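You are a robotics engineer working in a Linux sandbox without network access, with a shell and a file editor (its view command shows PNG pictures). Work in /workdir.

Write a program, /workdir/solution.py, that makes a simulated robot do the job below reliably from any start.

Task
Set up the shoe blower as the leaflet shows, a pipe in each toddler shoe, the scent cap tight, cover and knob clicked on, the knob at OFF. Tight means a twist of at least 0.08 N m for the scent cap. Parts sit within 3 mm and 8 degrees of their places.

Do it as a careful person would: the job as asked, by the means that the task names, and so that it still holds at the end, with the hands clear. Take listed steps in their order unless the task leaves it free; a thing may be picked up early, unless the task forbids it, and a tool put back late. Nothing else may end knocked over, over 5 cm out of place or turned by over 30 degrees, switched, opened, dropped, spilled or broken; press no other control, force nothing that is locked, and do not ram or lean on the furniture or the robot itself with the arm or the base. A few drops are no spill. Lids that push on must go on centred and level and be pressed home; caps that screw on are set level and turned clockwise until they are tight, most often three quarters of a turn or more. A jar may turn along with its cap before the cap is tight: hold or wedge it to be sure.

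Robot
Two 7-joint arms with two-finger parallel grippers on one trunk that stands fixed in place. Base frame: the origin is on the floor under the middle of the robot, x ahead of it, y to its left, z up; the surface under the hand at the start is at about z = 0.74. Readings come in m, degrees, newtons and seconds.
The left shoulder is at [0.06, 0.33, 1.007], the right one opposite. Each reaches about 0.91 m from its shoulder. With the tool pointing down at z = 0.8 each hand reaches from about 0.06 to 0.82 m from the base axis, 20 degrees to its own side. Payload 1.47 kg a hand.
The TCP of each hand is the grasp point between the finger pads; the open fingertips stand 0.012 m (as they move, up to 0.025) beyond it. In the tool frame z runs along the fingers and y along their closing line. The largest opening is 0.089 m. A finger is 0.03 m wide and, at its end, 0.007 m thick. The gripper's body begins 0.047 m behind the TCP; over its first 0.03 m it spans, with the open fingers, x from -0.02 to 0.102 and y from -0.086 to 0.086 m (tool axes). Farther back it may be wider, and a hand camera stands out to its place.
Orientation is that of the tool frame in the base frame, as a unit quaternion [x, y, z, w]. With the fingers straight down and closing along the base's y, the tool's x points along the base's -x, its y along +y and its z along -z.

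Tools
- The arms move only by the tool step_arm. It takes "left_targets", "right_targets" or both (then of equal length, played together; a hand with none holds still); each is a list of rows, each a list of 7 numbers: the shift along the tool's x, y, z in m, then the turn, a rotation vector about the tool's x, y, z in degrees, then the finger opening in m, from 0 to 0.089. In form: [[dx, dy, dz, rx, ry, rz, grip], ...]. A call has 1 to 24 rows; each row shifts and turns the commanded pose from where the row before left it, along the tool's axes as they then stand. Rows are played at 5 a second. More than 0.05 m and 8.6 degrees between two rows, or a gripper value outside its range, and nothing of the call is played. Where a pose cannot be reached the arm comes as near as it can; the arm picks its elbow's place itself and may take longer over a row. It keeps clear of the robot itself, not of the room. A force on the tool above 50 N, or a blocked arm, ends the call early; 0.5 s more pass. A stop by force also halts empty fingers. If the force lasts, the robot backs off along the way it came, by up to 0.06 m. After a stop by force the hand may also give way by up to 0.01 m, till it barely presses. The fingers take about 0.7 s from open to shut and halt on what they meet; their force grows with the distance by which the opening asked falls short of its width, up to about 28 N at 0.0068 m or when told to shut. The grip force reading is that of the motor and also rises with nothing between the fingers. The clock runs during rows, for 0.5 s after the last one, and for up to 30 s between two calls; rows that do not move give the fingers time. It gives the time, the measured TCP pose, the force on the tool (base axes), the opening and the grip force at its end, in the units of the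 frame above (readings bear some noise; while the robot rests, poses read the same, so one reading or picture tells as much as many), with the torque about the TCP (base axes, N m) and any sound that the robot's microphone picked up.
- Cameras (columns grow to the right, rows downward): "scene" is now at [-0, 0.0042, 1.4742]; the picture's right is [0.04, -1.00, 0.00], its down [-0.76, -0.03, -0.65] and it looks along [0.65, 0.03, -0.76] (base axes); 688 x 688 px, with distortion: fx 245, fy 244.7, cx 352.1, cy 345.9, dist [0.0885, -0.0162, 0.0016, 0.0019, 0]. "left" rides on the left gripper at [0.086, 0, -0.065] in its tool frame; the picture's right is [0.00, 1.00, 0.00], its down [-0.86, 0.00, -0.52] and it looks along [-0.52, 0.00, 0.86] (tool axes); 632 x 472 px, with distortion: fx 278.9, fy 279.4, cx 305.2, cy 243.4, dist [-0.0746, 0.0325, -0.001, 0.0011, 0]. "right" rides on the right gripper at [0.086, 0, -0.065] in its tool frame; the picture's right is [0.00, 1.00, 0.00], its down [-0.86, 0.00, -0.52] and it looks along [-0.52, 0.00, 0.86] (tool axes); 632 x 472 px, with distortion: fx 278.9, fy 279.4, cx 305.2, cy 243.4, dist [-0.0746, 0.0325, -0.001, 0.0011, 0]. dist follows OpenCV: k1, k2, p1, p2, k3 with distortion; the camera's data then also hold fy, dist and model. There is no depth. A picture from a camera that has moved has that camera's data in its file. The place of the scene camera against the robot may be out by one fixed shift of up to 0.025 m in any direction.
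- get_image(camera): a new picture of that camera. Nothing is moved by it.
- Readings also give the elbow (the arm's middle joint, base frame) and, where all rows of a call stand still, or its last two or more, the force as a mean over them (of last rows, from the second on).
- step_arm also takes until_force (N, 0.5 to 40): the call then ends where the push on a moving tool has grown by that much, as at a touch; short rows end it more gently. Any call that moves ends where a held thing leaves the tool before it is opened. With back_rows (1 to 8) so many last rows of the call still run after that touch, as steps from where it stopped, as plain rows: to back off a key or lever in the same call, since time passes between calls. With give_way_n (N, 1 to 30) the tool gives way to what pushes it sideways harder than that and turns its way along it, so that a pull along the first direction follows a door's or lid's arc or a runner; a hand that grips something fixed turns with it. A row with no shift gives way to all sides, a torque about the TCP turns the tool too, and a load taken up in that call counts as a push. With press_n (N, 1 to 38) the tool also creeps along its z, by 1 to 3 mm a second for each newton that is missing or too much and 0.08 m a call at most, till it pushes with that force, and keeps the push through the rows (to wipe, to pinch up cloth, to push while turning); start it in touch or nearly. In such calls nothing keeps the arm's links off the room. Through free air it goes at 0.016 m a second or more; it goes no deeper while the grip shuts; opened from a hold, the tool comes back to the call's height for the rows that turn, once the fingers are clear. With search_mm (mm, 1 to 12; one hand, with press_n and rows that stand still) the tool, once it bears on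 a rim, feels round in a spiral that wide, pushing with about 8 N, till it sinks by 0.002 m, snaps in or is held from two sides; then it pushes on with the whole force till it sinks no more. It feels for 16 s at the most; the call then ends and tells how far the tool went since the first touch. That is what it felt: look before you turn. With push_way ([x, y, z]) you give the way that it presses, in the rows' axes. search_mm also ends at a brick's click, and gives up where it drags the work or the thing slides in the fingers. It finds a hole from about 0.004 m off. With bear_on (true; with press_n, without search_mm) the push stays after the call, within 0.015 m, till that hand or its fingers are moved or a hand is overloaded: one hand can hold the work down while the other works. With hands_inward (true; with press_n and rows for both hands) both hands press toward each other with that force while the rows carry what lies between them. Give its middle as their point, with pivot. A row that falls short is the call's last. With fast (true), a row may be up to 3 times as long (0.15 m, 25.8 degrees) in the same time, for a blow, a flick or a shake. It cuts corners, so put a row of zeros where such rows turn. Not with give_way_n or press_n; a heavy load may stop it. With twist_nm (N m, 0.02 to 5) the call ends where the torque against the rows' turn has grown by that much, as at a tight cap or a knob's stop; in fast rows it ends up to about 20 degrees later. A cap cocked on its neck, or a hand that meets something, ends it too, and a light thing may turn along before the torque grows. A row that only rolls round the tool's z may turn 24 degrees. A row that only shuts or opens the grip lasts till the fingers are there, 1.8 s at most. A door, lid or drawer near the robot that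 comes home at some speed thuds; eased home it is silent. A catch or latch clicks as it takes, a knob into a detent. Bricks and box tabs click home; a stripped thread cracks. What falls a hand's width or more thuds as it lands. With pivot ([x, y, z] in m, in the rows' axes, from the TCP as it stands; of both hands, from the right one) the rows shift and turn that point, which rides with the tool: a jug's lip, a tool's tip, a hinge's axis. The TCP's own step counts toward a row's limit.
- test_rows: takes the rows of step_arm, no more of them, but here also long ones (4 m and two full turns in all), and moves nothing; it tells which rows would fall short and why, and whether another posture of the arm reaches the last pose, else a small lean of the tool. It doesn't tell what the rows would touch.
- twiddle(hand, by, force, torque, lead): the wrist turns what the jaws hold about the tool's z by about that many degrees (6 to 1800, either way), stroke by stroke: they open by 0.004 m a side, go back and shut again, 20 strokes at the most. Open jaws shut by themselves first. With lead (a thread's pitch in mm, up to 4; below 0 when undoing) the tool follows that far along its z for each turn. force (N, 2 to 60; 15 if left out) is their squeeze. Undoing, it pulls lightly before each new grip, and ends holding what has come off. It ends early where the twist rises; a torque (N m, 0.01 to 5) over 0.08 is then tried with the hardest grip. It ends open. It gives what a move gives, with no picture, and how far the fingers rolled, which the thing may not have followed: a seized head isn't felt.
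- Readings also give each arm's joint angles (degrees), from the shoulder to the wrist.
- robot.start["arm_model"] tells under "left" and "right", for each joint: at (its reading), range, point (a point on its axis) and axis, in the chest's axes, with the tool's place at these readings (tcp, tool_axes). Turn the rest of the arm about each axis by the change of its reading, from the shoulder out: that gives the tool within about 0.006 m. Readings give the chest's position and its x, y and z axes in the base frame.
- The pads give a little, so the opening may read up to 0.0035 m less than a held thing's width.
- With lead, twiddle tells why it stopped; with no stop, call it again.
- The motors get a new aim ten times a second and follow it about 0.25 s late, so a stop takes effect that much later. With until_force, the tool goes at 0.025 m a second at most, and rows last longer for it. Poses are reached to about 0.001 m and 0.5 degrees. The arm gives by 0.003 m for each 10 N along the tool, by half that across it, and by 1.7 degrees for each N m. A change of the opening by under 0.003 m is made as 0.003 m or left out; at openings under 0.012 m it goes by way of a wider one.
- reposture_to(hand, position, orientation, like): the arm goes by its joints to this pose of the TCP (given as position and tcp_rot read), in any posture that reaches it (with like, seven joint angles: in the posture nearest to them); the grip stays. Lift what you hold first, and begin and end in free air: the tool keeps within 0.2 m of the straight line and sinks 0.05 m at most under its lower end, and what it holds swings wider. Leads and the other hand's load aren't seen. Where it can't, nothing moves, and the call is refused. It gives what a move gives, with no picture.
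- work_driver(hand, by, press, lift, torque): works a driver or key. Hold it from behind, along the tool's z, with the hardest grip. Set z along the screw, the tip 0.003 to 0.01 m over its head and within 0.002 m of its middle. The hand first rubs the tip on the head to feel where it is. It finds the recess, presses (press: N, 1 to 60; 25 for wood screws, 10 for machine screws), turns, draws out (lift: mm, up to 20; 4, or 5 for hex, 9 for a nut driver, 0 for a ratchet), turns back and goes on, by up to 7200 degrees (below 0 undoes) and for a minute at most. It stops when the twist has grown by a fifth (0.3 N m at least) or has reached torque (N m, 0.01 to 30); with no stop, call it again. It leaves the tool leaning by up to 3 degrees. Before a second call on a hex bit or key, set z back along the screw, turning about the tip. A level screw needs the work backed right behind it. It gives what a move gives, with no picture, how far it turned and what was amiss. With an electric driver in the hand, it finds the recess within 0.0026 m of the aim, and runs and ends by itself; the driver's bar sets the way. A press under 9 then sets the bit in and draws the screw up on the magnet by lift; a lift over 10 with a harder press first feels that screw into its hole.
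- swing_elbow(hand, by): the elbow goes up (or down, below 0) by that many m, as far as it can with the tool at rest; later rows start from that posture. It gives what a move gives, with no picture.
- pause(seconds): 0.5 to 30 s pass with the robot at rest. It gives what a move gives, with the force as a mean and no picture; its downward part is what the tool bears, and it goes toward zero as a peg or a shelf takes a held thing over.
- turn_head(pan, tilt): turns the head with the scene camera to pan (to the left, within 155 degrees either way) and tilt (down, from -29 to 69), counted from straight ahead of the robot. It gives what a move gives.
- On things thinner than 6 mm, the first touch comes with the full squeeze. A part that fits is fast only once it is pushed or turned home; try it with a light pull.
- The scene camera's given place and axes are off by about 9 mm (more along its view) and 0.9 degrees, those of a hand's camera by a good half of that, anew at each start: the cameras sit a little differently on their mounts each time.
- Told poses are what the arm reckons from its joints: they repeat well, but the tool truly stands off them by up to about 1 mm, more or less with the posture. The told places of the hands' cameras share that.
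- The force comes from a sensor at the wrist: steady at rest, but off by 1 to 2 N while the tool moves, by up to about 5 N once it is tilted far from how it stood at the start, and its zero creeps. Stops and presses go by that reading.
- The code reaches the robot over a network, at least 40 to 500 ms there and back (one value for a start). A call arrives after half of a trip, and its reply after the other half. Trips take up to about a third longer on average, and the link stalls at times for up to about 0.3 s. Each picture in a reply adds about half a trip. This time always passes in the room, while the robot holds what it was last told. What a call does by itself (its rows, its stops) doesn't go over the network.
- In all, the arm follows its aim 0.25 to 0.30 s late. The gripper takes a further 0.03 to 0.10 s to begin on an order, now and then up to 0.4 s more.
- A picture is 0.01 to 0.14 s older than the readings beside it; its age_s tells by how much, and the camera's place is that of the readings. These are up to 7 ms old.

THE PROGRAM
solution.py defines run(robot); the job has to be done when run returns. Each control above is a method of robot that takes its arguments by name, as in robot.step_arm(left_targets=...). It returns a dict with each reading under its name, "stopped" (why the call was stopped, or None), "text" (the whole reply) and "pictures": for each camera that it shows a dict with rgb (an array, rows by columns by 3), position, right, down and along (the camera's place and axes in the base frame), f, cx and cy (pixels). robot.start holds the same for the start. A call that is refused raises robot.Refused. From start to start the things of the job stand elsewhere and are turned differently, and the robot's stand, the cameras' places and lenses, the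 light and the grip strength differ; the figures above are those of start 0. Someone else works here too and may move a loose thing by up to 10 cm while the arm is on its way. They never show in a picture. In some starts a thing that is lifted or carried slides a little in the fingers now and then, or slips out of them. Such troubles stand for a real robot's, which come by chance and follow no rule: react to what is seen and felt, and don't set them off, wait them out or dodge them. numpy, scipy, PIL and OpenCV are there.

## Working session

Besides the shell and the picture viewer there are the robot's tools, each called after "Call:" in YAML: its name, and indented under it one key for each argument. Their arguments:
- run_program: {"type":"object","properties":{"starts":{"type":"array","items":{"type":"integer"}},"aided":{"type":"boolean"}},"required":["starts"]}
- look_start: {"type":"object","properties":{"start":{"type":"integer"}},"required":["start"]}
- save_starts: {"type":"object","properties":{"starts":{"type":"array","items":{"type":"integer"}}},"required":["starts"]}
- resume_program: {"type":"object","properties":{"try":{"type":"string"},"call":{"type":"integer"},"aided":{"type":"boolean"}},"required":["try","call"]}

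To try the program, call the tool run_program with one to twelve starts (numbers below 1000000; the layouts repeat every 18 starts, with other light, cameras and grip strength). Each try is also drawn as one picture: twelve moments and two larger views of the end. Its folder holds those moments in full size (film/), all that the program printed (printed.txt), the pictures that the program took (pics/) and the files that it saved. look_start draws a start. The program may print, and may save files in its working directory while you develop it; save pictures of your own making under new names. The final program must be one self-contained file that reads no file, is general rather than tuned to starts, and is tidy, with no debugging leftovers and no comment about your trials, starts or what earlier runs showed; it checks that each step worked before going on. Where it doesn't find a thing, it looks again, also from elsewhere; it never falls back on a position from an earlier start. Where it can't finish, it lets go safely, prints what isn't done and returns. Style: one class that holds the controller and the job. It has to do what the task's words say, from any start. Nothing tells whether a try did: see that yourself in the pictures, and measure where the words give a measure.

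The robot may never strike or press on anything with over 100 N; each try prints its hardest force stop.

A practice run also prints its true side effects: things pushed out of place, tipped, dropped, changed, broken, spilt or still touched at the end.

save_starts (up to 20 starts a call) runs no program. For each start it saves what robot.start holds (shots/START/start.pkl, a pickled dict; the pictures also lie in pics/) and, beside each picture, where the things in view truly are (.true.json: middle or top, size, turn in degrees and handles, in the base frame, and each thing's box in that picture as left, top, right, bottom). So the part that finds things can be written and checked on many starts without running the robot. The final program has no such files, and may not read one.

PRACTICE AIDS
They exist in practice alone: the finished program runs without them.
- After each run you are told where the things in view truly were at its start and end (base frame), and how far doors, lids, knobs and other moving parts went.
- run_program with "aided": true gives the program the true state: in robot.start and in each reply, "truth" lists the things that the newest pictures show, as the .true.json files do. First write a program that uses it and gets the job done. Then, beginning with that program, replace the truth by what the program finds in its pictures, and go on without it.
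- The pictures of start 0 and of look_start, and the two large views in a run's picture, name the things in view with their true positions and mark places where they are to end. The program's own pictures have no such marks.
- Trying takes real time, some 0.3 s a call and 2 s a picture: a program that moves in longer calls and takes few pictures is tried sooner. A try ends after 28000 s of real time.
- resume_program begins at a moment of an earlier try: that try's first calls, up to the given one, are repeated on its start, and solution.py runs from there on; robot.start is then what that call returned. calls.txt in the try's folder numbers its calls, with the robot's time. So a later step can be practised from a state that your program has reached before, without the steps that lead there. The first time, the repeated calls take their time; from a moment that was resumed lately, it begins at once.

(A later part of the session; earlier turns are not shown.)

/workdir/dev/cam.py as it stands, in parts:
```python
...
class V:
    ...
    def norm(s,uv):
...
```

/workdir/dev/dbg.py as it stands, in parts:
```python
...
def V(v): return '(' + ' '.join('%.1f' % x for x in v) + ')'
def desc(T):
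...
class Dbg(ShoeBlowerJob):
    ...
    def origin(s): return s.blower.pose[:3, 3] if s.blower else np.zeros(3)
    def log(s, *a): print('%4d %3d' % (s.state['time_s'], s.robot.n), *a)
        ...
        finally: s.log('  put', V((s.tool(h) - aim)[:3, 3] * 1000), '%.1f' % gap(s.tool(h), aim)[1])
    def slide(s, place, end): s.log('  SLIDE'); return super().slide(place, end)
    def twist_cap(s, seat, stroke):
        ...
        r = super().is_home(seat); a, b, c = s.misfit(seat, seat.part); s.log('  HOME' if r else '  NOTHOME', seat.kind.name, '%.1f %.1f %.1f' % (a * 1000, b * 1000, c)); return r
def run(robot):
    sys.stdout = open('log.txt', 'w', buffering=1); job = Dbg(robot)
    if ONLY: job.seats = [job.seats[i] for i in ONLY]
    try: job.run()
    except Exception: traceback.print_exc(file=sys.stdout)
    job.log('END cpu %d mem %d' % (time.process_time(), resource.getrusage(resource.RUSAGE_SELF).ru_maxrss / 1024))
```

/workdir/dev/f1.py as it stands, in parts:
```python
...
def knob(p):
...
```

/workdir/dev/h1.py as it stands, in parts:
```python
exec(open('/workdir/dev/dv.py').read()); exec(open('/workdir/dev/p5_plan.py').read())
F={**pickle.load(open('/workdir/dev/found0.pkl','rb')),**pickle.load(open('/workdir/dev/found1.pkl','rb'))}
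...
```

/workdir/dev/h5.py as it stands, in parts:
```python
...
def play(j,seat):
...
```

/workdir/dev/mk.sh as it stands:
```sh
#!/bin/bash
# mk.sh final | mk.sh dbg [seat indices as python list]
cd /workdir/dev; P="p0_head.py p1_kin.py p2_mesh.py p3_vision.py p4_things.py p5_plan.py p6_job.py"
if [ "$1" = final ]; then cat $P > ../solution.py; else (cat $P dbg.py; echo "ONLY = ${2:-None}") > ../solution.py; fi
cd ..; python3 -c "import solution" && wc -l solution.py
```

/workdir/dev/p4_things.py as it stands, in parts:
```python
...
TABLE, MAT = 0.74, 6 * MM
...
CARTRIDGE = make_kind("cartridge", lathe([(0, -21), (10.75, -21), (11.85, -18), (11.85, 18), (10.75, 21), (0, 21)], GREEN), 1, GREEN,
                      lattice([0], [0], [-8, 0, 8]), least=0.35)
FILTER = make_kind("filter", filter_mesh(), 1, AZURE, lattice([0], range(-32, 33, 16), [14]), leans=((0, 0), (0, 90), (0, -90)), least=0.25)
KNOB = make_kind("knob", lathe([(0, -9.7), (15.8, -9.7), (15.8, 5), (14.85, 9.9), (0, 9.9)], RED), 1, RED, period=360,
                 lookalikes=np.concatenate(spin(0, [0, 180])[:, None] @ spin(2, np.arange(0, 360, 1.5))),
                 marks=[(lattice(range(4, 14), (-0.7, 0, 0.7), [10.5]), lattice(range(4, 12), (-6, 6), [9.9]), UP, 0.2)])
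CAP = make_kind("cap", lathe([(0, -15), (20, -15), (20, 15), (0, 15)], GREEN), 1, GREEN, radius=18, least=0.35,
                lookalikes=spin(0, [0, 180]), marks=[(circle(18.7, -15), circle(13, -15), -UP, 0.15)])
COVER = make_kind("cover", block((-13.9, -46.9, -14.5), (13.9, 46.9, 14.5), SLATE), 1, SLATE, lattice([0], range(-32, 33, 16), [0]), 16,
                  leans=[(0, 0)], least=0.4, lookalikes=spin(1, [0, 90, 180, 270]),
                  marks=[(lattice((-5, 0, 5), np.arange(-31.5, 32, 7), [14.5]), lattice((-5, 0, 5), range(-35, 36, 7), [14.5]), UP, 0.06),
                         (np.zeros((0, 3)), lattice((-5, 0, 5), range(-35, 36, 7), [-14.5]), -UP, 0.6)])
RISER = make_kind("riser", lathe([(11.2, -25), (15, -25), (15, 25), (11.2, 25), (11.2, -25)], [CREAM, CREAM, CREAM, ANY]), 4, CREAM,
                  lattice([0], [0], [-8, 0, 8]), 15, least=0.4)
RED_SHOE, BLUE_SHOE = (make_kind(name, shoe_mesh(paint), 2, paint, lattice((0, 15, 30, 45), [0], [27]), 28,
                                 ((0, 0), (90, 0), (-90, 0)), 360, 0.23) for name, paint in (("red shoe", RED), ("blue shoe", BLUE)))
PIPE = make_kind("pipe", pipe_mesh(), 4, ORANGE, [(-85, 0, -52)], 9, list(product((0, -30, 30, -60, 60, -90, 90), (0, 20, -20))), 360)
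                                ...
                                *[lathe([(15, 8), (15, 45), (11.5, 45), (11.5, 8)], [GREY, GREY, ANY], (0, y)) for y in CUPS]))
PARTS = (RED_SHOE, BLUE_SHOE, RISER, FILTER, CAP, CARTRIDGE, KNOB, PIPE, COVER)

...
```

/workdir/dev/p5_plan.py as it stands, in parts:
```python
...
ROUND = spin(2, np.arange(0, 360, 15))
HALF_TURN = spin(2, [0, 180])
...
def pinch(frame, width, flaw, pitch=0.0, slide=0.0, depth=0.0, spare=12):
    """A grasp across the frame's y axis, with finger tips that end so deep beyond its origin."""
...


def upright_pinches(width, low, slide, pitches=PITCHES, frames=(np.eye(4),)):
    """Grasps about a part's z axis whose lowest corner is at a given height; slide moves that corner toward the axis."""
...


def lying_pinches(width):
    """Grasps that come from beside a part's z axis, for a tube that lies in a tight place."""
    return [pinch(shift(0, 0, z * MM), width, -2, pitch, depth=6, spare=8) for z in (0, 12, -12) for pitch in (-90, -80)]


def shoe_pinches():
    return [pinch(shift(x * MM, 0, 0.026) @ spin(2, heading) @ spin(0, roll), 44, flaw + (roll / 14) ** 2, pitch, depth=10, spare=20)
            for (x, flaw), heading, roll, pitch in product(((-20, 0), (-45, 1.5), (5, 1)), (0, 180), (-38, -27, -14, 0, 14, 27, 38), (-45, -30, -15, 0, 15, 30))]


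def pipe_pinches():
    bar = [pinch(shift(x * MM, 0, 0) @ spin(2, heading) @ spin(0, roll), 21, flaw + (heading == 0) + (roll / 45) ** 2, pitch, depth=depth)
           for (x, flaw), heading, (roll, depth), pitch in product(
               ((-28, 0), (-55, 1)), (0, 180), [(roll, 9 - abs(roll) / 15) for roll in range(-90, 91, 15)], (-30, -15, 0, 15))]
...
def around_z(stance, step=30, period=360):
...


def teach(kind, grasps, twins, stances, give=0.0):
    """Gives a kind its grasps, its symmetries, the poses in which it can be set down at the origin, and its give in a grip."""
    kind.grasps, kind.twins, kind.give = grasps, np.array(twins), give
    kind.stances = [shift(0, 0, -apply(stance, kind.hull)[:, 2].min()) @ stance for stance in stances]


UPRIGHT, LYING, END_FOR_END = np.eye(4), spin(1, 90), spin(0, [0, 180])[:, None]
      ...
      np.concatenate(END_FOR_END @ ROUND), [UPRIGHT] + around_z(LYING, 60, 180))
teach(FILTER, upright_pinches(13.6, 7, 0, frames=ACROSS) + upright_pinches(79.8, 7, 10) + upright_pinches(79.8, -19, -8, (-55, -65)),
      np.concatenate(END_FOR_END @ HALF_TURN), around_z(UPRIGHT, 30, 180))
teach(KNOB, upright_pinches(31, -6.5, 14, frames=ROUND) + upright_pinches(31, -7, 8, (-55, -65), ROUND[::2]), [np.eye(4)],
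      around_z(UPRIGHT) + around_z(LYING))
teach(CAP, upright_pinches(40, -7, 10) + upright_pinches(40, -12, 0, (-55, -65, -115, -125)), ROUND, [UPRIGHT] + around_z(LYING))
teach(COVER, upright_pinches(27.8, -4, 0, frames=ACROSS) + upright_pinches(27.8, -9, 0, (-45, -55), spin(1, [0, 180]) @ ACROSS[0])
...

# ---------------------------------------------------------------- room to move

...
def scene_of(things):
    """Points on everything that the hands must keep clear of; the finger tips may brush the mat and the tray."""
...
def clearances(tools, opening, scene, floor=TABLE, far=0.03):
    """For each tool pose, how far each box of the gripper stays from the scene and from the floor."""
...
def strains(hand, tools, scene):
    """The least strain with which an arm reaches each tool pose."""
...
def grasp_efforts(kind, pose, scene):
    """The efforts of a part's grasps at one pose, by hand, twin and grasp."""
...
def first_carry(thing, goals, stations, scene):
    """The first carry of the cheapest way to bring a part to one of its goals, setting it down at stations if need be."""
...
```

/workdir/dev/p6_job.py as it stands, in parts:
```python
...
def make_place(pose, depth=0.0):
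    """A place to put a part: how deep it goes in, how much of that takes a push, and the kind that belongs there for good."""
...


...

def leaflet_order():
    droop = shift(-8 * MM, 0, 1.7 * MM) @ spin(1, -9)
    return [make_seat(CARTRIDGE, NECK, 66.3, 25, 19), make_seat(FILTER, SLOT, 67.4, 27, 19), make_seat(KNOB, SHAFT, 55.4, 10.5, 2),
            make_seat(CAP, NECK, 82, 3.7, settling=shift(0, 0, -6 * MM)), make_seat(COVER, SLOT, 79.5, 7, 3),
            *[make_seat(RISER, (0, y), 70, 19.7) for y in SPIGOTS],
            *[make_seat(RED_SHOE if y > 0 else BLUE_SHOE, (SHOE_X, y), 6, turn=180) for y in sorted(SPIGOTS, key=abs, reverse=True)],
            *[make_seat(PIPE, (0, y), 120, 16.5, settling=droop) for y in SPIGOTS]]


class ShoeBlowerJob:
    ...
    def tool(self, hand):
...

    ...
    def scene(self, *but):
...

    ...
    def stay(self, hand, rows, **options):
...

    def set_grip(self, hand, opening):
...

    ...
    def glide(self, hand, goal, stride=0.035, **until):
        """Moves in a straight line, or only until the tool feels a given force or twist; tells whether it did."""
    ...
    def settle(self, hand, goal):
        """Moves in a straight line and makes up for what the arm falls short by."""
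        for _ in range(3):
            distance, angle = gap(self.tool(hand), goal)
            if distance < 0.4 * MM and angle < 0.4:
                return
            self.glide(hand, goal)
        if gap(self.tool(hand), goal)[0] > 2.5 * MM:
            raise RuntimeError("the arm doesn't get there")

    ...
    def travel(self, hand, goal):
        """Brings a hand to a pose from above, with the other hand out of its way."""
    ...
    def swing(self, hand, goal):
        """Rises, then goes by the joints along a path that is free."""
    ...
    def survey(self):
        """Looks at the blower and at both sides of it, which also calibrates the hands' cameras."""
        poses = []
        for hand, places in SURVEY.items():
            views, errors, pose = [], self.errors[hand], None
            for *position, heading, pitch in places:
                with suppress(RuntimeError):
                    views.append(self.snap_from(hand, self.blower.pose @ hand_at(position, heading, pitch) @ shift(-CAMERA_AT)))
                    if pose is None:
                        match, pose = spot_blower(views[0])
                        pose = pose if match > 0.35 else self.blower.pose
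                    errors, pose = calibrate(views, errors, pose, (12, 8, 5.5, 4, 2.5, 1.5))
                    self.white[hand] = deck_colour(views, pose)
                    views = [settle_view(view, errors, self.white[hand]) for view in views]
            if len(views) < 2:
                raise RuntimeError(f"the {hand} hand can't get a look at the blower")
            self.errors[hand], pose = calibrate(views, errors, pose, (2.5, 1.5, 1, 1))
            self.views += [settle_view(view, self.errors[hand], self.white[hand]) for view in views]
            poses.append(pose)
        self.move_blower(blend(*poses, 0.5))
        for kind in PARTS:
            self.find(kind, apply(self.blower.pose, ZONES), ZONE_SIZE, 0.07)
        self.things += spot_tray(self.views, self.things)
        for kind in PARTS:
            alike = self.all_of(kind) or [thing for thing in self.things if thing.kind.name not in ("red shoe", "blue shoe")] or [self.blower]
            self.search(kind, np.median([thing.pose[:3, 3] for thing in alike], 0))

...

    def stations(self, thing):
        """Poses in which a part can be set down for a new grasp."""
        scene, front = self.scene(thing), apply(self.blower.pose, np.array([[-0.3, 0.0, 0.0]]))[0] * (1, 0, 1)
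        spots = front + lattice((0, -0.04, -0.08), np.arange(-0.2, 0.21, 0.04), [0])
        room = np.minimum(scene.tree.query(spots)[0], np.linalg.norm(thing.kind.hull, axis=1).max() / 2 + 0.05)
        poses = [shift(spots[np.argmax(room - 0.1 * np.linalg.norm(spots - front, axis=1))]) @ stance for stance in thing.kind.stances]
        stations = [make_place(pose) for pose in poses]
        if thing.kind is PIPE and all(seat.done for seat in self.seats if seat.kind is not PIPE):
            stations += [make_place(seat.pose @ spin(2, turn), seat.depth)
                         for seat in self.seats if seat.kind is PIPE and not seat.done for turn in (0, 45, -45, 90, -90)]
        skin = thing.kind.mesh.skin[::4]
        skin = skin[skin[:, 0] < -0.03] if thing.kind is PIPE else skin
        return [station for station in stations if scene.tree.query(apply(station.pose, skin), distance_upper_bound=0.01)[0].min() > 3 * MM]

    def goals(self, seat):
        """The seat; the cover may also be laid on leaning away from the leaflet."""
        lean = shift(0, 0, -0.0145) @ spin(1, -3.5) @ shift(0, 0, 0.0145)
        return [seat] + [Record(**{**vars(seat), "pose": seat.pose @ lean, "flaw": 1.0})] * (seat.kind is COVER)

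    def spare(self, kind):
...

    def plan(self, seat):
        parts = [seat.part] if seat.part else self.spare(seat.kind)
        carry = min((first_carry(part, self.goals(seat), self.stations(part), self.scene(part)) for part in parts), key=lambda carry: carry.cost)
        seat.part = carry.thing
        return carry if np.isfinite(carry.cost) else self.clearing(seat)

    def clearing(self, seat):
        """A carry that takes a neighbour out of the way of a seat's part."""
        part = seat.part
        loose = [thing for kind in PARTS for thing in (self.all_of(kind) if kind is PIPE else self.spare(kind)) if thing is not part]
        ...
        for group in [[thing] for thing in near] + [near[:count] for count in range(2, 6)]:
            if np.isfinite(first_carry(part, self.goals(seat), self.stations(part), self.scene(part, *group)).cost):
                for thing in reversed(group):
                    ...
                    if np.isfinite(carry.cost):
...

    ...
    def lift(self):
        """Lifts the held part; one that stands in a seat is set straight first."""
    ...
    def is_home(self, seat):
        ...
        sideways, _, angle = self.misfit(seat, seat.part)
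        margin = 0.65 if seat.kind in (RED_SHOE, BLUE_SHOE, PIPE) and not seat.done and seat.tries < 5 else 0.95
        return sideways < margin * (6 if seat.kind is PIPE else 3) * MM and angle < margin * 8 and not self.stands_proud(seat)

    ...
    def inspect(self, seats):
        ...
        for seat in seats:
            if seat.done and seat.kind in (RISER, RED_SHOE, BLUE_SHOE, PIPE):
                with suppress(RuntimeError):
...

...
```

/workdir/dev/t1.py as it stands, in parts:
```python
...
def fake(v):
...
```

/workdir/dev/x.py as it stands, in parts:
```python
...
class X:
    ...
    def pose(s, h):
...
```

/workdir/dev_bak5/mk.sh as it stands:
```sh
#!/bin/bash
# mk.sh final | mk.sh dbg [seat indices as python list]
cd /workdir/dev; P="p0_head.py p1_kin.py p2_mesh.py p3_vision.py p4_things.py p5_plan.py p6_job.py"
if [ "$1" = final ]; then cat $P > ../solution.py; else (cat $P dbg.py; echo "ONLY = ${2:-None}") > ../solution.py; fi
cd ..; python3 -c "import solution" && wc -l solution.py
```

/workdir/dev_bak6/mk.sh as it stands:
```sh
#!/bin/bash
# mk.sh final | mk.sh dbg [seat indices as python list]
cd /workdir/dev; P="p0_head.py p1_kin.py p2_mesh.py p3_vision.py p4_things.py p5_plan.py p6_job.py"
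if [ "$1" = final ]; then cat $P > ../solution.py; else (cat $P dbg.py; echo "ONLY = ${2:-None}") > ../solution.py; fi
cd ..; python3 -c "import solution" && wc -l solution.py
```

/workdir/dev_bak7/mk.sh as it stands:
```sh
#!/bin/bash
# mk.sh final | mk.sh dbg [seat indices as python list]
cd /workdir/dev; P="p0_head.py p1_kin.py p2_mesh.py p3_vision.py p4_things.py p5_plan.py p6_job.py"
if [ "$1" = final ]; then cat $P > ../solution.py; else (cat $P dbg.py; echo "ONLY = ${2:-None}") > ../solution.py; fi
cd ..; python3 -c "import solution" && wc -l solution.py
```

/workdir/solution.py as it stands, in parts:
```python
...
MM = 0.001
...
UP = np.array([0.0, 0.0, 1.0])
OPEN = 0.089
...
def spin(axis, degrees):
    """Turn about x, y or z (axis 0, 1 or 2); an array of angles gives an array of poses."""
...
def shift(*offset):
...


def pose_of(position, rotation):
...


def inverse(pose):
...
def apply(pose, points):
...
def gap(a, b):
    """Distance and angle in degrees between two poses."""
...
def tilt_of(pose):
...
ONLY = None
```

```bash
cd /workdir && export OMP_NUM_THREADS=1 && python3 - <<'EOF'
def sub(f,a,b):
    s=open(f).read(); assert s.count(a)==1,(f,a,s.count(a)); open(f,'w').write(s.replace(a,b))
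J='dev/p6_job.py'
sub(J,'''        for _ in range(3):
            distance, angle = gap(self.tool(hand), goal)
            if distance < 0.4 * MM and angle < 0.4:
                return
            self.glide(hand, goal)
        if gap(self.tool(hand), goal)[0] > 2.5 * MM:''','''        for slack in (0.4, 0.4, 0.6, 0.9):
            distance, angle = gap(self.tool(hand), goal)
            if distance < slack * MM and angle < slack:
                return
            self.glide(hand, goal)
        if gap(self.tool(hand), goal)[0] > 4 * MM:''')
EOF
cat > dev/c1.py <<'EOF'
exec(open('/workdir/dev/h5.py').read().split("if __name__=='__main__':\n    v=pic")[0])
sc=scene_of([])
def stand(kind,R): return shift(.4,0,TABLE-apply(R,kind.hull)[:,2].min())@R
for pitch in (-55,-58,-60,-63,-66,-70):
  for x in (0,1,2,3):
    out=[]
    for z in (-8,-4,0,4,8):
        g=pinch(shift(x*MM,0,z*MM),79.8,0,pitch)
        r=[clearances((stand(FILTER,R)@g.pose)[None],g.opening,sc)[0] for R in (np.eye(4),spin(1,-90))]
        out.append('%5.1f/%4.1f/%4.1f'%(r[0].min()*1e3,r[1][0]*1e3,r[1][1:6].min()*0+r[1][-3:].min()*1e3))
    print(pitch,x,*out)
EOF
python3 dev/c1.py
```

```text
-55 0   7.2/ 4.1/-2.8  11.2/ 4.1/-2.8  15.2/ 4.1/-2.8  19.2/ 4.1/-2.8  23.2/ 4.1/-2.8
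-55 1   7.2/ 5.1/-1.8  11.2/ 5.1/-1.8  15.2/ 5.1/-1.8  19.2/ 5.1/-1.8  23.2/ 5.1/-1.8
-55 2   7.2/ 6.1/-0.8  11.2/ 6.1/-0.8  15.2/ 6.1/-0.8  19.2/ 6.1/-0.8  23.2/ 6.1/-0.8
-55 3   7.2/ 7.1/ 0.2  11.2/ 7.1/ 0.2  15.2/ 7.1/ 0.2  19.2/ 7.1/ 0.2  23.2/ 7.1/ 0.2
-58 0   6.1/ 4.9/ 4.2  10.1/ 4.9/ 4.2  14.1/ 4.9/ 4.2  18.1/ 4.9/ 4.2  22.1/ 4.9/ 4.2
-58 1   6.1/ 5.9/ 5.2  10.1/ 5.9/ 5.2  14.1/ 5.9/ 5.2  18.1/ 5.9/ 5.2  22.1/ 5.9/ 5.2
-58 2   6.1/ 6.9/ 6.2  10.1/ 6.9/ 6.2  14.1/ 6.9/ 6.2  18.1/ 6.9/ 6.2  22.1/ 6.9/ 6.2
-58 3   6.1/ 7.9/ 7.2  10.1/ 7.9/ 7.2  14.1/ 7.9/ 7.2  18.1/ 7.9/ 7.2  22.1/ 7.9/ 7.2
-60 0   3.4/ 5.4/ 8.9   7.4/ 5.4/ 8.9  11.4/ 5.4/ 8.9  15.4/ 5.4/ 8.9  19.4/ 5.4/ 8.9
-60 1   3.4/ 6.4/ 9.9   7.4/ 6.4/ 9.9  11.4/ 6.4/ 9.9  15.4/ 6.4/ 9.9  19.4/ 6.4/ 9.9
-60 2   3.4/ 7.4/10.9   7.4/ 7.4/10.9  11.4/ 7.4/10.9  15.4/ 7.4/10.9  19.4/ 7.4/10.9
-60 3   3.4/ 8.4/11.9   7.4/ 8.4/11.9  11.4/ 8.4/11.9  15.4/ 8.4/11.9  19.4/ 8.4/11.9
-63 0  -2.6/ 6.2/15.9   1.4/ 6.2/15.9   5.4/ 6.2/15.9   9.4/ 6.2/15.9  13.4/ 6.2/15.9
-63 1  -2.6/ 7.2/16.9   1.4/ 7.2/16.9   5.4/ 7.2/16.9   9.4/ 7.2/16.9  13.4/ 7.2/16.9
-63 2  -2.6/ 8.2/17.9   1.4/ 8.2/17.9   5.4/ 8.2/17.9   9.4/ 8.2/17.9  13.4/ 8.2/17.9
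-63 3  -2.6/ 9.2/18.9   1.4/ 9.2/18.9   5.4/ 9.2/18.9   9.4/ 9.2/18.9  13.4/ 9.2/18.9
-66 0  -8.5/ 7.0/22.8  -4.5/ 7.0/22.8  -0.5/ 7.0/22.8   3.5/ 7.0/22.8   7.5/ 7.0/22.8
-66 1  -8.5/ 8.0/23.8  -4.5/ 8.0/23.8  -0.5/ 8.0/23.8   3.5/ 8.0/23.8   7.5/ 8.0/23.8
-66 2  -8.5/ 9.0/24.8  -4.5/ 9.0/24.8  -0.5/ 9.0/24.8   3.5/ 9.0/24.8   7.5/ 9.0/24.8
-66 3  -8.5/10.0/25.8  -4.5/10.0/25.8  -0.5/10.0/25.8   3.5/10.0/25.8   7.5/10.0/25.8
-70 0 -16.4/ 8.0/30.0 -12.4/ 8.0/30.0  -8.4/ 8.0/30.0  -4.4/ 8.0/30.0  -0.4/ 8.0/30.0
-70 1 -16.4/ 9.0/30.0 -12.4/ 9.0/30.0  -8.4/ 9.0/30.0  -4.4/ 9.0/30.0  -0.4/ 9.0/30.0
-70 2 -16.4/10.0/30.0 -12.4/10.0/30.0  -8.4/10.0/30.0  -4.4/10.0/30.0  -0.4/10.0/30.0
-70 3 -16.4/11.0/30.0 -12.4/11.0/30.0  -8.4/11.0/30.0  -4.4/11.0/30.0  -0.4/11.0/30.0
```

```bash
cd /workdir && export OMP_NUM_THREADS=1 && python3 - <<'EOF'
def sub(f,a,b):
    s=open(f).read(); assert s.count(a)==1,(f,a,s.count(a)); open(f,'w').write(s.replace(a,b))
P='dev/p5_plan.py'
sub(P,'upright_pinches(79.8, -19, -8, (-55, -65))','upright_pinches(79.8, -17, -3.5, (-58, -62))')
sub(P,'upright_pinches(31, -7, 8, (-55, -65), ROUND[::2]), [np.eye(4)],\n      around_z','upright_pinches(31, -7, 8, (-55, -65), np.concatenate(END_FOR_END @ ROUND[::2])),\n      [np.eye(4)], around_z')
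EOF
cat > dev/c2.py <<'EOF'
# coverage: c2.py RUN kinds N : drop a part at random and see whether the planner gets it home
exec(open('/workdir/dev/h5.py').read().split("if __name__=='__main__':\n    v=pic")[0])
import io, contextlib
RESTS={'cartridge':[UPRIGHT,LYING],'filter':[UPRIGHT,LYING],'knob':[UPRIGHT,LYING,spin(0,180)],'cap':[UPRIGHT,LYING,spin(0,180)],'cover':list(spin(1,[0,90,180,270])),
       'riser':[UPRIGHT,LYING],'pipe':[spin(0,90),spin(0,-90)],'red shoe':[UPRIGHT,spin(0,95),spin(0,-95)],'blue shoe':[UPRIGHT,spin(0,95),spin(0,-95)]}
rng=np.random.default_rng(int(sys.argv[4]) if len(sys.argv)>4 else 0)
for idx in eval(sys.argv[2]):
  for ri,R in enumerate(RESTS[leaflet_order()[idx].kind.name]):
    res=[]
    for trial in range(int(sys.argv[3])):
        j=fake(pic(sys.argv[1],11))
        for s in j.seats[:idx]:
            s.part=j.spare(s.kind)[0]; s.part.pose=s.pose@s.settling; s.done=True
        seat=j.seats[idx]; t=j.spare(seat.kind)[0]; seat.part=t; a=t.pose[:3,3].copy(); sc=j.scene(t)
        for _ in range(300):
            p=a+rng.random()*(seat.pose[:3,3]-a)+rng.normal(size=3)*.06; x,y,_=apply(inverse(j.blower.pose),p[None])[0]
            P=shift(p[0],p[1],0)@spin(2,rng.random()*360)@R@spin(2,rng.random()*360*(t.kind is KNOB))
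            h=6*MM if -.212<x<-.028 and abs(y)<.212 else 8*MM if abs(y)>.24 and -.2<x<.1 else 0
            P[2,3]+=TABLE+h-apply(P,t.kind.hull)[:,2].min(); pts=apply(P,t.kind.mesh.skin)
            if x<.09 and sc.tree.query(pts[pts[:,2]>TABLE+.014])[0].min()>3*MM and not(-.03<x<.09 and abs(y)<.21): break
        t.pose=P; buf=io.StringIO(); t0=time.time()
        with contextlib.redirect_stdout(buf):
            try: play(j,seat)
            except RuntimeError as e: pass
        n=buf.getvalue().count('\n'); res.append('%s%d'%('' if seat.done else 'FAIL(%d,%d)'%(x*1e3,y*1e3),n))
    print(seat.kind.name,ri,*res,flush=True)
EOF
(timeout 550 python3 dev/c2.py 019_start36 '[1,2,0]' 6 > /tmp/c2a.txt 2>&1 &) ; timeout 550 python3 dev/c2.py 019_start36 '[3,4,6]' 6; cat /tmp/c2a.txt
```

```text
cap 0 1 1 1 1 1 1
cap 1 2 1 1 1 2 1
cap 2 FAIL(-192,-253)0 FAIL(-219,-219)0 FAIL(-196,-273)0 FAIL(-92,-33)0 FAIL(-161,-135)0 FAIL(-190,-83)0
cover 0 1 1 1 1 1 2
cover 1 2 2 2 2 2 2
cover 2 2 2 2 2 2 2
cover 3 2 2 2 2 2 2
riser 0 2 1 1 4 1 1
riser 1 1 1 1 1 1 1
filter 0 1 1 1 1 2 2
Traceback (most recent call last):
  File "/workdir/dev/c2.py", line 20, in <module>
    if x<.09 and sc.tree.query(pts[pts[:,2]>TABLE+.014])[0].min()>3*MM and not(-.03<x<.09 and abs(y)<.21): break
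                 ~~~~~~~~~~~~~~~~~~~~~~~~~~~~~~~~~~~~~~~~~~~~~~^^
ValueError: zero-size array to reduction operation minimum which has no identity
```

```bash
cd /workdir && export OMP_NUM_THREADS=1 && python3 - <<'EOF'
def sub(f,a,b):
    s=open(f).read(); assert s.count(a)==1,(f,a,s.count(a)); open(f,'w').write(s.replace(a,b))
P='dev/p5_plan.py'
sub(P,'upright_pinches(40, -12, 0, (-55, -65, -115, -125))','upright_pinches(40, -11, 0, (-52, -60), END_FOR_END[:, 0])')
sub(P,'upright_pinches(31, -7, 8, (-55, -65), np','upright_pinches(31, -7, 4, (-52, -58), np')
sub('dev/c2.py','pts[:,2]>TABLE+.014','pts[:,2]>TABLE+.012')
EOF
(timeout 550 python3 dev/c2.py 019_start36 '[1,2]' 6 > /tmp/c2a.txt 2>&1 &) ; timeout 550 python3 dev/c2.py 019_start36 '[3,0,13,15]' 6; sleep 20; cat /tmp/c2a.txt
```

```text
cap 0 1 1 1 1 1 1
cap 1 2 1 1 1 2 1
cap 2 2 2 2 2 2 2
cartridge 0 1 1 1 1 1 1
cartridge 1 2 2 2 2 3 2
pipe 0 2 2 4 2 3 2
pipe 1 3 1 2 1 1 3
pipe 0 3 2 2 3 2 2
pipe 1 1 3 1 1 1 1
filter 0 1 1 1 1 2 2
filter 1 4 FAIL(-96,-224)0 2 2 2 2
knob 0 2 1 2 1 1 FAIL(38,-237)0
```

```bash
cd /workdir && sleep 60; cat /tmp/c2a.txt
dev/mk.sh dbg
```

```text
filter 0 1 1 1 1 2 2
filter 1 4 FAIL(-96,-224)0 2 2 2 2
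knob 0 2 1 2 1 1 FAIL(38,-237)0
knob 1 FAIL(57,-231)0 FAIL(-45,-237)0 FAIL(-49,-216)0 FAIL(-102,-260)0 2 FAIL(36,-351)0
1871 solution.py
```

```bash
cd /workdir && export OMP_NUM_THREADS=1 && pkill -f c2.py; cat > dev/c3.py <<'EOF'
exec(open('/workdir/dev/h5.py').read().split("if __name__=='__main__':\n    v=pic")[0])
j=fake(pic('019_start36',11)); t=j.spare(KNOB)[0]; seat=j.seats[2]; sc=j.scene(t)
print([(k.kind.name[:3],V((k.pose[:3,3]-j.blower.pose[:3,3])*1e3)) for k in j.things if k.pose[1,3]<j.blower.pose[1,3]-.2])
there=grasp_efforts(KNOB,seat.pose,sc); print('seat',np.isfinite(there).sum((1,2)), np.isfinite(there[...,192:]).sum((1,2)))
for yaw in range(0,360,45):
    P=shift(j.blower.pose[:3,3]+(-.102,-.26,.008+.0158))@spin(2,yaw)@LYING@spin(2,15)
    e=grasp_efforts(KNOB,P,sc); print(yaw,np.isfinite(e).sum((1,2)),e.min().round(1))
t.pose=P
for st in j.stations(t):
    e=grasp_efforts(KNOB,st.pose,sc); print(V(st.pose[:3,3]*1e3),int(tilt_of(st.pose)),np.isfinite(e[...,:192]).sum((1,2)),np.isfinite(e[...,192:216]).sum((1,2)),np.isfinite(e[...,216:]).sum((1,2)))
EOF
python3 dev/c3.py
```

```text
[('ris', '(-58.7 -273.4 33.0)'), ('ris', '(-58.7 -331.4 33.0)'), ('ris', '(-58.8 -389.2 33.0)'), ('ris', '(-58.8 -447.1 33.0)'), ('fil', '(-119.8 -410.2 30.4)'), ('cap', '(-223.9 -242.2 18.2)'), ('car', '(-122.2 -272.8 29.0)'), ('kno', '(-118.7 -330.4 17.7)'), ('pip', '(87.9 -388.7 80.2)'), ('pip', '(-39.1 -532.1 13.6)'), ('pip', '(88.1 -273.1 79.9)'), ('pip', '(87.9 -330.9 80.2)'), ('cov', '(-181.5 -410.6 22.5)'), ('tra', '(88.0 -272.6 -0.0)')]
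seat [ 22  44] [ 6  7]
0 [ 0  0] inf
45 [ 1  1] 4.6
90 [ 0  0] inf
135 [ 0  0] inf
180 [ 0  0] inf
225 [ 1  1] 4.6
270 [ 0  0] inf
315 [ 0  0] inf
(412.2 0.0 749.7) 0 [ 192  192] [ 17  17] [ 0  0]
(412.2 0.0 749.7) 0 [ 192  192] [ 17  17] [ 0  0]
(412.2 0.0 749.7) 0 [ 192  192] [ 17  17] [ 0  0]
(412.2 0.0 749.7) 0 [ 192  192] [ 17  17] [ 0  0]
(412.2 0.0 749.7) 0 [ 192  192] [ 17  17] [ 0  0]
(412.2 0.0 749.7) 0 [ 192  192] [ 17  17] [ 0  0]
(412.2 0.0 749.7) 0 [ 192  192] [ 17  17] [ 0  0]
(412.2 0.0 749.7) 0 [ 192  192] [ 17  17] [ 0  0]
(412.2 0.0 749.7) 0 [ 192  192] [ 17  17] [ 0  0]
(412.2 0.0 749.7) 0 [ 192  192] [ 17  17] [ 0  0]
(412.2 0.0 749.7) 0 [ 192  192] [ 17  17] [ 0  0]
(412.2 0.0 749.7) 0 [ 192  192] [ 17  17] [ 0  0]
(412.2 0.0 755.8) 90 [ 0  0] [ 2  2] [ 2  2]
(412.2 0.0 755.8) 90 [ 0  0] [ 2  2] [ 2  2]
(412.2 0.0 755.8) 90 [ 0  0] [ 2  2] [ 2  2]
(412.2 0.0 755.8) 90 [ 0  0] [ 2  2] [ 2  2]
(412.2 0.0 755.8) 90 [ 0  0] [ 2  2] [ 2  2]
(412.2 0.0 755.8) 90 [ 0  0] [ 2  2] [ 2  2]
(412.2 0.0 755.8) 90 [ 0  0] [ 2  2] [ 2  2]
(412.2 0.0 755.8) 90 [ 0  0] [ 2  2] [ 2  2]
(412.2 0.0 755.8) 90 [ 0  0] [ 2  2] [ 2  2]
(412.2 0.0 755.8) 90 [ 0  0] [ 2  2] [ 2  2]
(412.2 0.0 755.8) 90 [ 0  0] [ 2  2] [ 2  2]
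(412.2 0.0 755.8) 90 [ 0  0] [ 2  2] [ 2  2]
```

```bash
cd /workdir && export OMP_NUM_THREADS=1 && python3 - <<'EOF'
def sub(f,a,b):
    s=open(f).read(); assert s.count(a)==1,(f,a,s.count(a)); open(f,'w').write(s.replace(a,b))
P='dev/p5_plan.py'
sub(P,'''def lying_pinches(width):
    """Grasps that come from beside a part's z axis, for a tube that lies in a tight place."""
    return [pinch(shift(0, 0, z * MM), width, -2, pitch, depth=6, spare=8) for z in (0, 12, -12) for pitch in (-90, -80)]
''','''def lying_pinches(width, places=(0, 12, -12), frames=(np.eye(4),)):
    """Grasps that come from beside a part's z axis, for one that lies in a tight place."""
    return [pinch(frame @ shift(0, 0, z * MM), width, -2, pitch, depth=5, spare=8) for frame, z, pitch in product(frames, places, (-90, -80))]
''')
sub(P,'''def shoe_pinches():
    return [pinch(shift(x * MM, 0, 0.026) @ spin(2, heading) @ spin(0, roll), 44, flaw + (roll / 14) ** 2, pitch, depth=10, spare=20)
            for (x, flaw), heading, roll, pitch in product(((-20, 0), (-45, 1.5), (5, 1)), (0, 180), (-38, -27, -14, 0, 14, 27, 38), (-45, -30, -15, 0, 15, 30))]
''','''def shoe_pinches():
    """Grasps across a shoe, and from sole to collar for one that lies on its side."""
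    across = [pinch(shift(x * MM, 0, 0.026) @ spin(2, heading) @ spin(0, roll), 44, flaw + (roll / 14) ** 2, pitch, depth=10, spare=20)
              for (x, flaw), heading, roll, pitch in product(
                  ((-20, 0), (-45, 1.5), (5, 1)), (0, 180), (-38, -27, -14, 0, 14, 27, 38), (-45, -30, -15, 0, 15, 30))]
    return across + [pinch(shift(-0.03, 0, 0.027) @ spin(2, heading) @ spin(0, roll), 54, 0, pitch, depth=6, spare=22)
                     for heading, roll, pitch in product((0, 180), (-90, 90), (-30, -15, 0, 15))]
''')
s=open(P).read()
a=s.index('def teach('); b=s.index('# ---------------------------------------------------------------- room to move')
s=s[:a]+'''def grounded(kind, stances):
    return [shift(0, 0, -apply(stance, kind.hull)[:, 2].min()) @ stance for stance in stances]


def teach(kind, grasps, twins, stances, give=0.0):
    """Gives a kind its grasps, its symmetries, the poses in which it can be set down at the origin, and its give in a grip."""
    kind.grasps, kind.twins, kind.stances, kind.give = grasps, np.array(twins), grounded(kind, stances), give


UPRIGHT, LYING, END_FOR_END = np.eye(4), spin(1, 90), spin(0, [0, 180])
ACROSS, EITHER_END = (spin(2, 90),), np.concatenate(END_FOR_END[:, None] @ ROUND)
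teach(CARTRIDGE, upright_pinches(23.6, 6.5, 14) + upright_pinches(23.6, -16, -3, (-50, -60, -70)) + lying_pinches(23.6),
      EITHER_END, [UPRIGHT] + around_z(LYING, 60, 180))
teach(RISER, upright_pinches(30, 0, 10) + upright_pinches(30, -14, 0, (-50, -60, -70)) + lying_pinches(30),
      EITHER_END, [UPRIGHT] + around_z(LYING, 60, 180))
teach(FILTER, upright_pinches(13.6, 7, 0, frames=ACROSS) + upright_pinches(79.8, 7, 10) + upright_pinches(79.8, -17, -3.5, (-58, -62))
      + lying_pinches(44.8, frames=spin(0, [90, -90])), np.concatenate(END_FOR_END[:, None] @ HALF_TURN),
      around_z(UPRIGHT, 30, 180) + around_z(LYING, 60, 180))
teach(KNOB, upright_pinches(31, -6.5, 14, frames=ROUND) + upright_pinches(31, -7, 4, (-52, -58), EITHER_END[::2])
      + lying_pinches(31, [0], EITHER_END[::2]), [np.eye(4)], around_z(UPRIGHT) + around_z(LYING))
teach(CAP, upright_pinches(40, -7, 10) + upright_pinches(40, -11, 0, (-52, -60), END_FOR_END) + lying_pinches(40, [0], END_FOR_END),
      ROUND, [UPRIGHT] + around_z(LYING))
teach(COVER, upright_pinches(27.8, -4, 0, frames=ACROSS) + upright_pinches(27.8, -9, 0, (-45, -55), spin(1, [0, 180]) @ ACROSS[0])
      + upright_pinches(29, -9, 0, (-45, -55), LYING @ spin(2, [90, -90])), HALF_TURN, around_z(UPRIGHT, 30, 180) + around_z(spin(0, 90)))
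teach(PIPE, pipe_pinches(), [np.eye(4)], [pose for side in (90, -90) for pose in around_z(spin(0, side) @ shift(0.04, 0, 0.02), 45)])
for shoe in SHOES:
    teach(shoe, shoe_pinches(), [np.eye(4)], around_z(UPRIGHT, 45), give=0.13)
TIPPED = grounded(RED_SHOE, around_z(spin(0, 35), 45) + around_z(spin(0, -35), 45))


'''+s[b:]
open(P,'w').write(s)
T='dev/p4_things.py'
sub(T,'''PARTS = (RED_SHOE, BLUE_SHOE, RISER,''','''SHOES = (RED_SHOE, BLUE_SHOE)
PARTS = (*SHOES, RISER,''')
J='dev/p6_job.py'
sub(J,'''    def stations(self, thing):
        """Poses in which a part can be set down for a new grasp."""
''','''    def stations(self, thing):
        """Poses in which a part can be set down for a new grasp; a toppled shoe is set so that it tips back on its sole."""
''')
sub(J,'''        poses = [shift(spots[np.argmax(room - 0.1 * np.linalg.norm(spots - front, axis=1))]) @ stance for stance in thing.kind.stances]
        stations = [make_place(pose) for pose in poses]
''','''        spot = shift(spots[np.argmax(room - 0.1 * np.linalg.norm(spots - front, axis=1))])
        stations = [make_place(spot @ stance) for stance in (TIPPED if is_toppled(thing) else thing.kind.stances)]
''')
sub(J,'''    def goals(self, seat):
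        """The seat; the cover may also be laid on leaning away from the leaflet."""
        lean = shift(0, 0, -0.0145) @ spin(1, -3.5) @ shift(0, 0, 0.0145)
        return [seat] + [Record(**{**vars(seat), "pose": seat.pose @ lean, "flaw": 1.0})] * (seat.kind is COVER)
''','''    def route(self, seat, part, *ignored):
        """The first carry of a part toward a seat; the cover may also be laid on leaning away from the leaflet."""
        lean = shift(0, 0, -0.0145) @ spin(1, -3.5) @ shift(0, 0, 0.0145)
        goals = [seat] + [Record(**{**vars(seat), "pose": seat.pose @ lean, "flaw": 1.0})] * (seat.kind is COVER)
        goals, stations = (self.stations(part), []) if is_toppled(part) else (goals, self.stations(part))
        return first_carry(part, goals, stations, self.scene(part, *ignored))
''')
sub(J,'''min((first_carry(part, self.goals(seat), self.stations(part), self.scene(part)) for part in parts), key''','''min((self.route(seat, part) for part in parts), key''')
sub(J,'''np.isfinite(first_carry(part, self.goals(seat), self.stations(part), self.scene(part, *group)).cost)''','''np.isfinite(self.route(seat, part, *group).cost)''')
sub(J,'''def leaflet_order():''','''def is_toppled(thing):
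    return thing.kind in SHOES and tilt_of(thing.pose) > 50


def leaflet_order():''')
sub(J,'''thing.kind.name not in ("red shoe", "blue shoe")''','''thing.kind not in SHOES''')
sub(J,'''seat.kind in (RED_SHOE, BLUE_SHOE, PIPE) and not''','''seat.kind in (*SHOES, PIPE) and not''')
sub(J,'''(RISER, RED_SHOE, BLUE_SHOE, PIPE)''','''(RISER, *SHOES, PIPE)''')
EOF
grep -n "kind in (\|kind not in\|kind is" dev/p6_job.py | wc -l; python3 - <<'EOF'
from types import SimpleNamespace as R
import numpy as np
a=R(name='a',m=np.zeros(3)); b=R(name='b',m=np.zeros(3))
print(a in (b,a))
EOF
(timeout 500 python3 dev/c2.py 019_start36 '[9,11]' 4 > /tmp/c2a.txt 2>&1 &) ; timeout 500 python3 dev/c2.py 019_start36 '[1]' 6; cat /tmp/c2a.txt
```

```text
23
True
filter 0 1 1 1 1 2 2
filter 1 3 FAIL(-96,-224)0 2 2 2 2
red shoe 0 1 1 1 1
```

```bash
cd /workdir && cat /tmp/c2a.txt; ls runs/019_start36 | grep -v "^p[0-9]"; python3 - <<'EOF'
def sub(f,a,b):
    s=open(f).read(); assert s.count(a)==1,(f,a,s.count(a)); open(f,'w').write(s.replace(a,b))
D='/workdir/dev/dbg.py'
sub(D,'''    def slide(s, place, end):''','''    def lift(s):
        super().lift(); L = s.load
        if L.thing.kind.name in s.drops:
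            s.drops.remove(L.thing.kind.name); seat = next(k for k in s.seats if not k.done); T = s.tool(L.hand); rng = np.random.default_rng(int(s.state['time_s']))
            p = T[:3, 3] + rng.uniform(.2, .6) * (seat.pose[:3, 3] - T[:3, 3]); p[0] = min(p[0], s.origin()[0] - .06) - rng.uniform(0, .1); p[2] = TABLE + .12
            s.travel(L.hand, pose_of(p, T[:3, :3])); T = s.tool(L.hand)
            if L.thing.kind in (*SHOES, KNOB, CAP, FILTER):
                way = (T @ L.hold)[:3, 1 if L.thing.kind is FILTER else 0]; ends = [pose_of(T[:3, 3] + .02 * UP, Rotation.from_rotvec(way * a, degrees=True).as_matrix() @ T[:3, :3]) for a in (65, -65, 50, -50, 35, -35)]
                ok = np.isfinite(strains(L.hand, np.array(ends), s.scene()))
                if ok.any(): s.swing(L.hand, ends[ok.argmax()])
            s.log('DROP', L.thing.kind.name, V((s.tool(L.hand)[:3, 3] - s.origin()) * 1000), 't%d' % tilt_of(s.tool(L.hand) @ L.hold)); s.set_grip(L.hand, OPEN); s.set_grip(L.hand, 0.0); s.stay(L.hand, 2)
    def slide(s, place, end):''')
sub(D,'''    if ONLY: job.seats''','''    job.drops = []; print(os.getcwd())
    if DROPPING(robot): job.drops = [k.name for k in PARTS]; job.seats = [job.seats[i] for i in (0, 1, 2, 3, 4, 5, 9, 10, 13)]
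    if ONLY: job.seats''')
sub(D,'''def run(robot):''','''def DROPPING(robot): return any(np.abs(np.subtract(robot.start['left_position'], p)).max() < 1e-4 for p in DROP_AT)
DROP_AT = []
def run(robot):''')
EOF
head -c 600 runs/019_start36/printed.txt; cat runs/019_start36/calls.txt | head -3
```

```text
red shoe 0 1 1 1 1
calls.txt
film
film.png
log.txt
moves.txt
pics
printed.txt
solution.py
1 3.8 s reposture_to
2 5.3 s reposture_to
3 6.6 s pause
```

```bash
cd /workdir && sleep 120; cat /tmp/c2a.txt; sed -i 's/^def DROPPING.*$/DROPPING = False/; /^DROP_AT/d; s/if DROPPING(robot):/if DROPPING:/' dev/dbg.py; pgrep -f c2.py; dev/mk.sh dbg
```

```text
red shoe 0 1 1 1 1
red shoe 1 FAIL(-143,92)0 FAIL(-47,193)0 FAIL(-124,181)0 FAIL(8,474)0
7691
7694
1902 solution.py
```

```bash
cd /workdir && export OMP_NUM_THREADS=1 && pkill -f c2.py; cat > dev/c3.py <<'EOF'
exec(open('/workdir/dev/h5.py').read().split("if __name__=='__main__':\n    v=pic")[0])
j=fake(pic('019_start36',11)); t=j.spare(RED_SHOE)[0]; seat=j.seats[9]; sc=j.scene(t)
for yaw in range(0,360,90):
    P=shift(j.blower.pose[:3,3]+(-.14,.09,.006))@spin(2,yaw)@grounded(RED_SHOE,[spin(0,95)])[0]
    e=grasp_efforts(RED_SHOE,P,sc); print(yaw,np.isfinite(e[...,:-16]).sum((1,2)),np.isfinite(e[...,-16:]).sum((1,2)),e.min().round(1))
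t.pose=P
for st in j.stations(t)[:8]:
    e=grasp_efforts(RED_SHOE,st.pose,sc); print(V(st.pose[:3,3]*1e3),int(tilt_of(st.pose)),np.isfinite(e[...,-16:]).sum((1,2)))
for a in (30,35,40,45,50):
  S=shift(.4,0,TABLE)@grounded(RED_SHOE,[spin(0,a)])[0]
  for g in RED_SHOE.grasps[-16:][2::4]:
    T=S@g.pose
    if T[2,2]<0: print(a,desc(T),(clearances(T[None],g.opening,scene_of([]))[0]*1e3).round(0))
EOF
python3 dev/c3.py
```

```text
0 [ 0  0] [ 8  5] 0.0
90 [ 0  0] [ 8  3] 0.0
180 [ 0  0] [ 7  1] 0.0
270 [ 0  0] [ 8  5] 0.0
(372.2 0.0 756.1) 35 [ 0  0]
(372.2 0.0 756.1) 35 [ 0  0]
(372.2 0.0 756.1) 35 [ 0  0]
(372.2 0.0 756.1) 35 [ 0  0]
(372.2 0.0 756.1) 35 [ 0  0]
(372.2 0.0 756.1) 35 [ 0  0]
(372.2 0.0 756.1) 35 [ 0  0]
(372.2 0.0 756.1) 35 [ 0  0]
30 l59>-90 h0 [ 1.  2. -5. -9. -7. -5. 30. 30. 30. 30. 30. 30. 14. 30. 30.]
30 l59>-90 h-180 [30. 30. 30. 30. 30. 30.  1.  2. -5. -9. -7. -5. 14. 30. 30.]
35 l54>-90 h0 [ 4.  6.  1. -1.  2.  5. 30. 30. 30. 30. 30. 30. 22. 30. 30.]
35 l54>-90 h-180 [30. 30. 30. 30. 30. 30.  4.  6.  1. -1.  2.  5. 22. 30. 30.]
40 l50>-90 h0 [  7.  10.   7.   6.  11.  15.  30.  30.  30.  30.  30.  30.  29.  30.  30.]
40 l50>-90 h-180 [ 30.  30.  30.  30.  30.  30.   7.  10.   7.   6.  11.  15.  29.  30.  30.]
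45 l45>-89 h0 [ 10.  14.  13.  14.  20.  25.  30.  30.  30.  30.  30.  30.  30.  30.  30.]
45 l45>-90 h-180 [ 30.  30.  30.  30.  30.  30.  10.  14.  13.  14.  20.  25.  30.  30.  30.]
50 l40>-89 h0 [ 12.  18.  19.  21.  28.  30.  30.  30.  30.  30.  30.  30.  30.  30.  30.]
50 l40>-90 h-180 [ 30.  30.  30.  30.  30.  30.  12.  18.  19.  21.  28.  30.  30.  30.  30.]
```

```bash
cd /workdir && sed -i 's/around_z(spin(0, 35), 45) + around_z(spin(0, -35), 45)/around_z(spin(0, 40), 45) + around_z(spin(0, -40), 45)/' dev/p5_plan.py && dev/mk.sh dbg
```

```text
1902 solution.py
```

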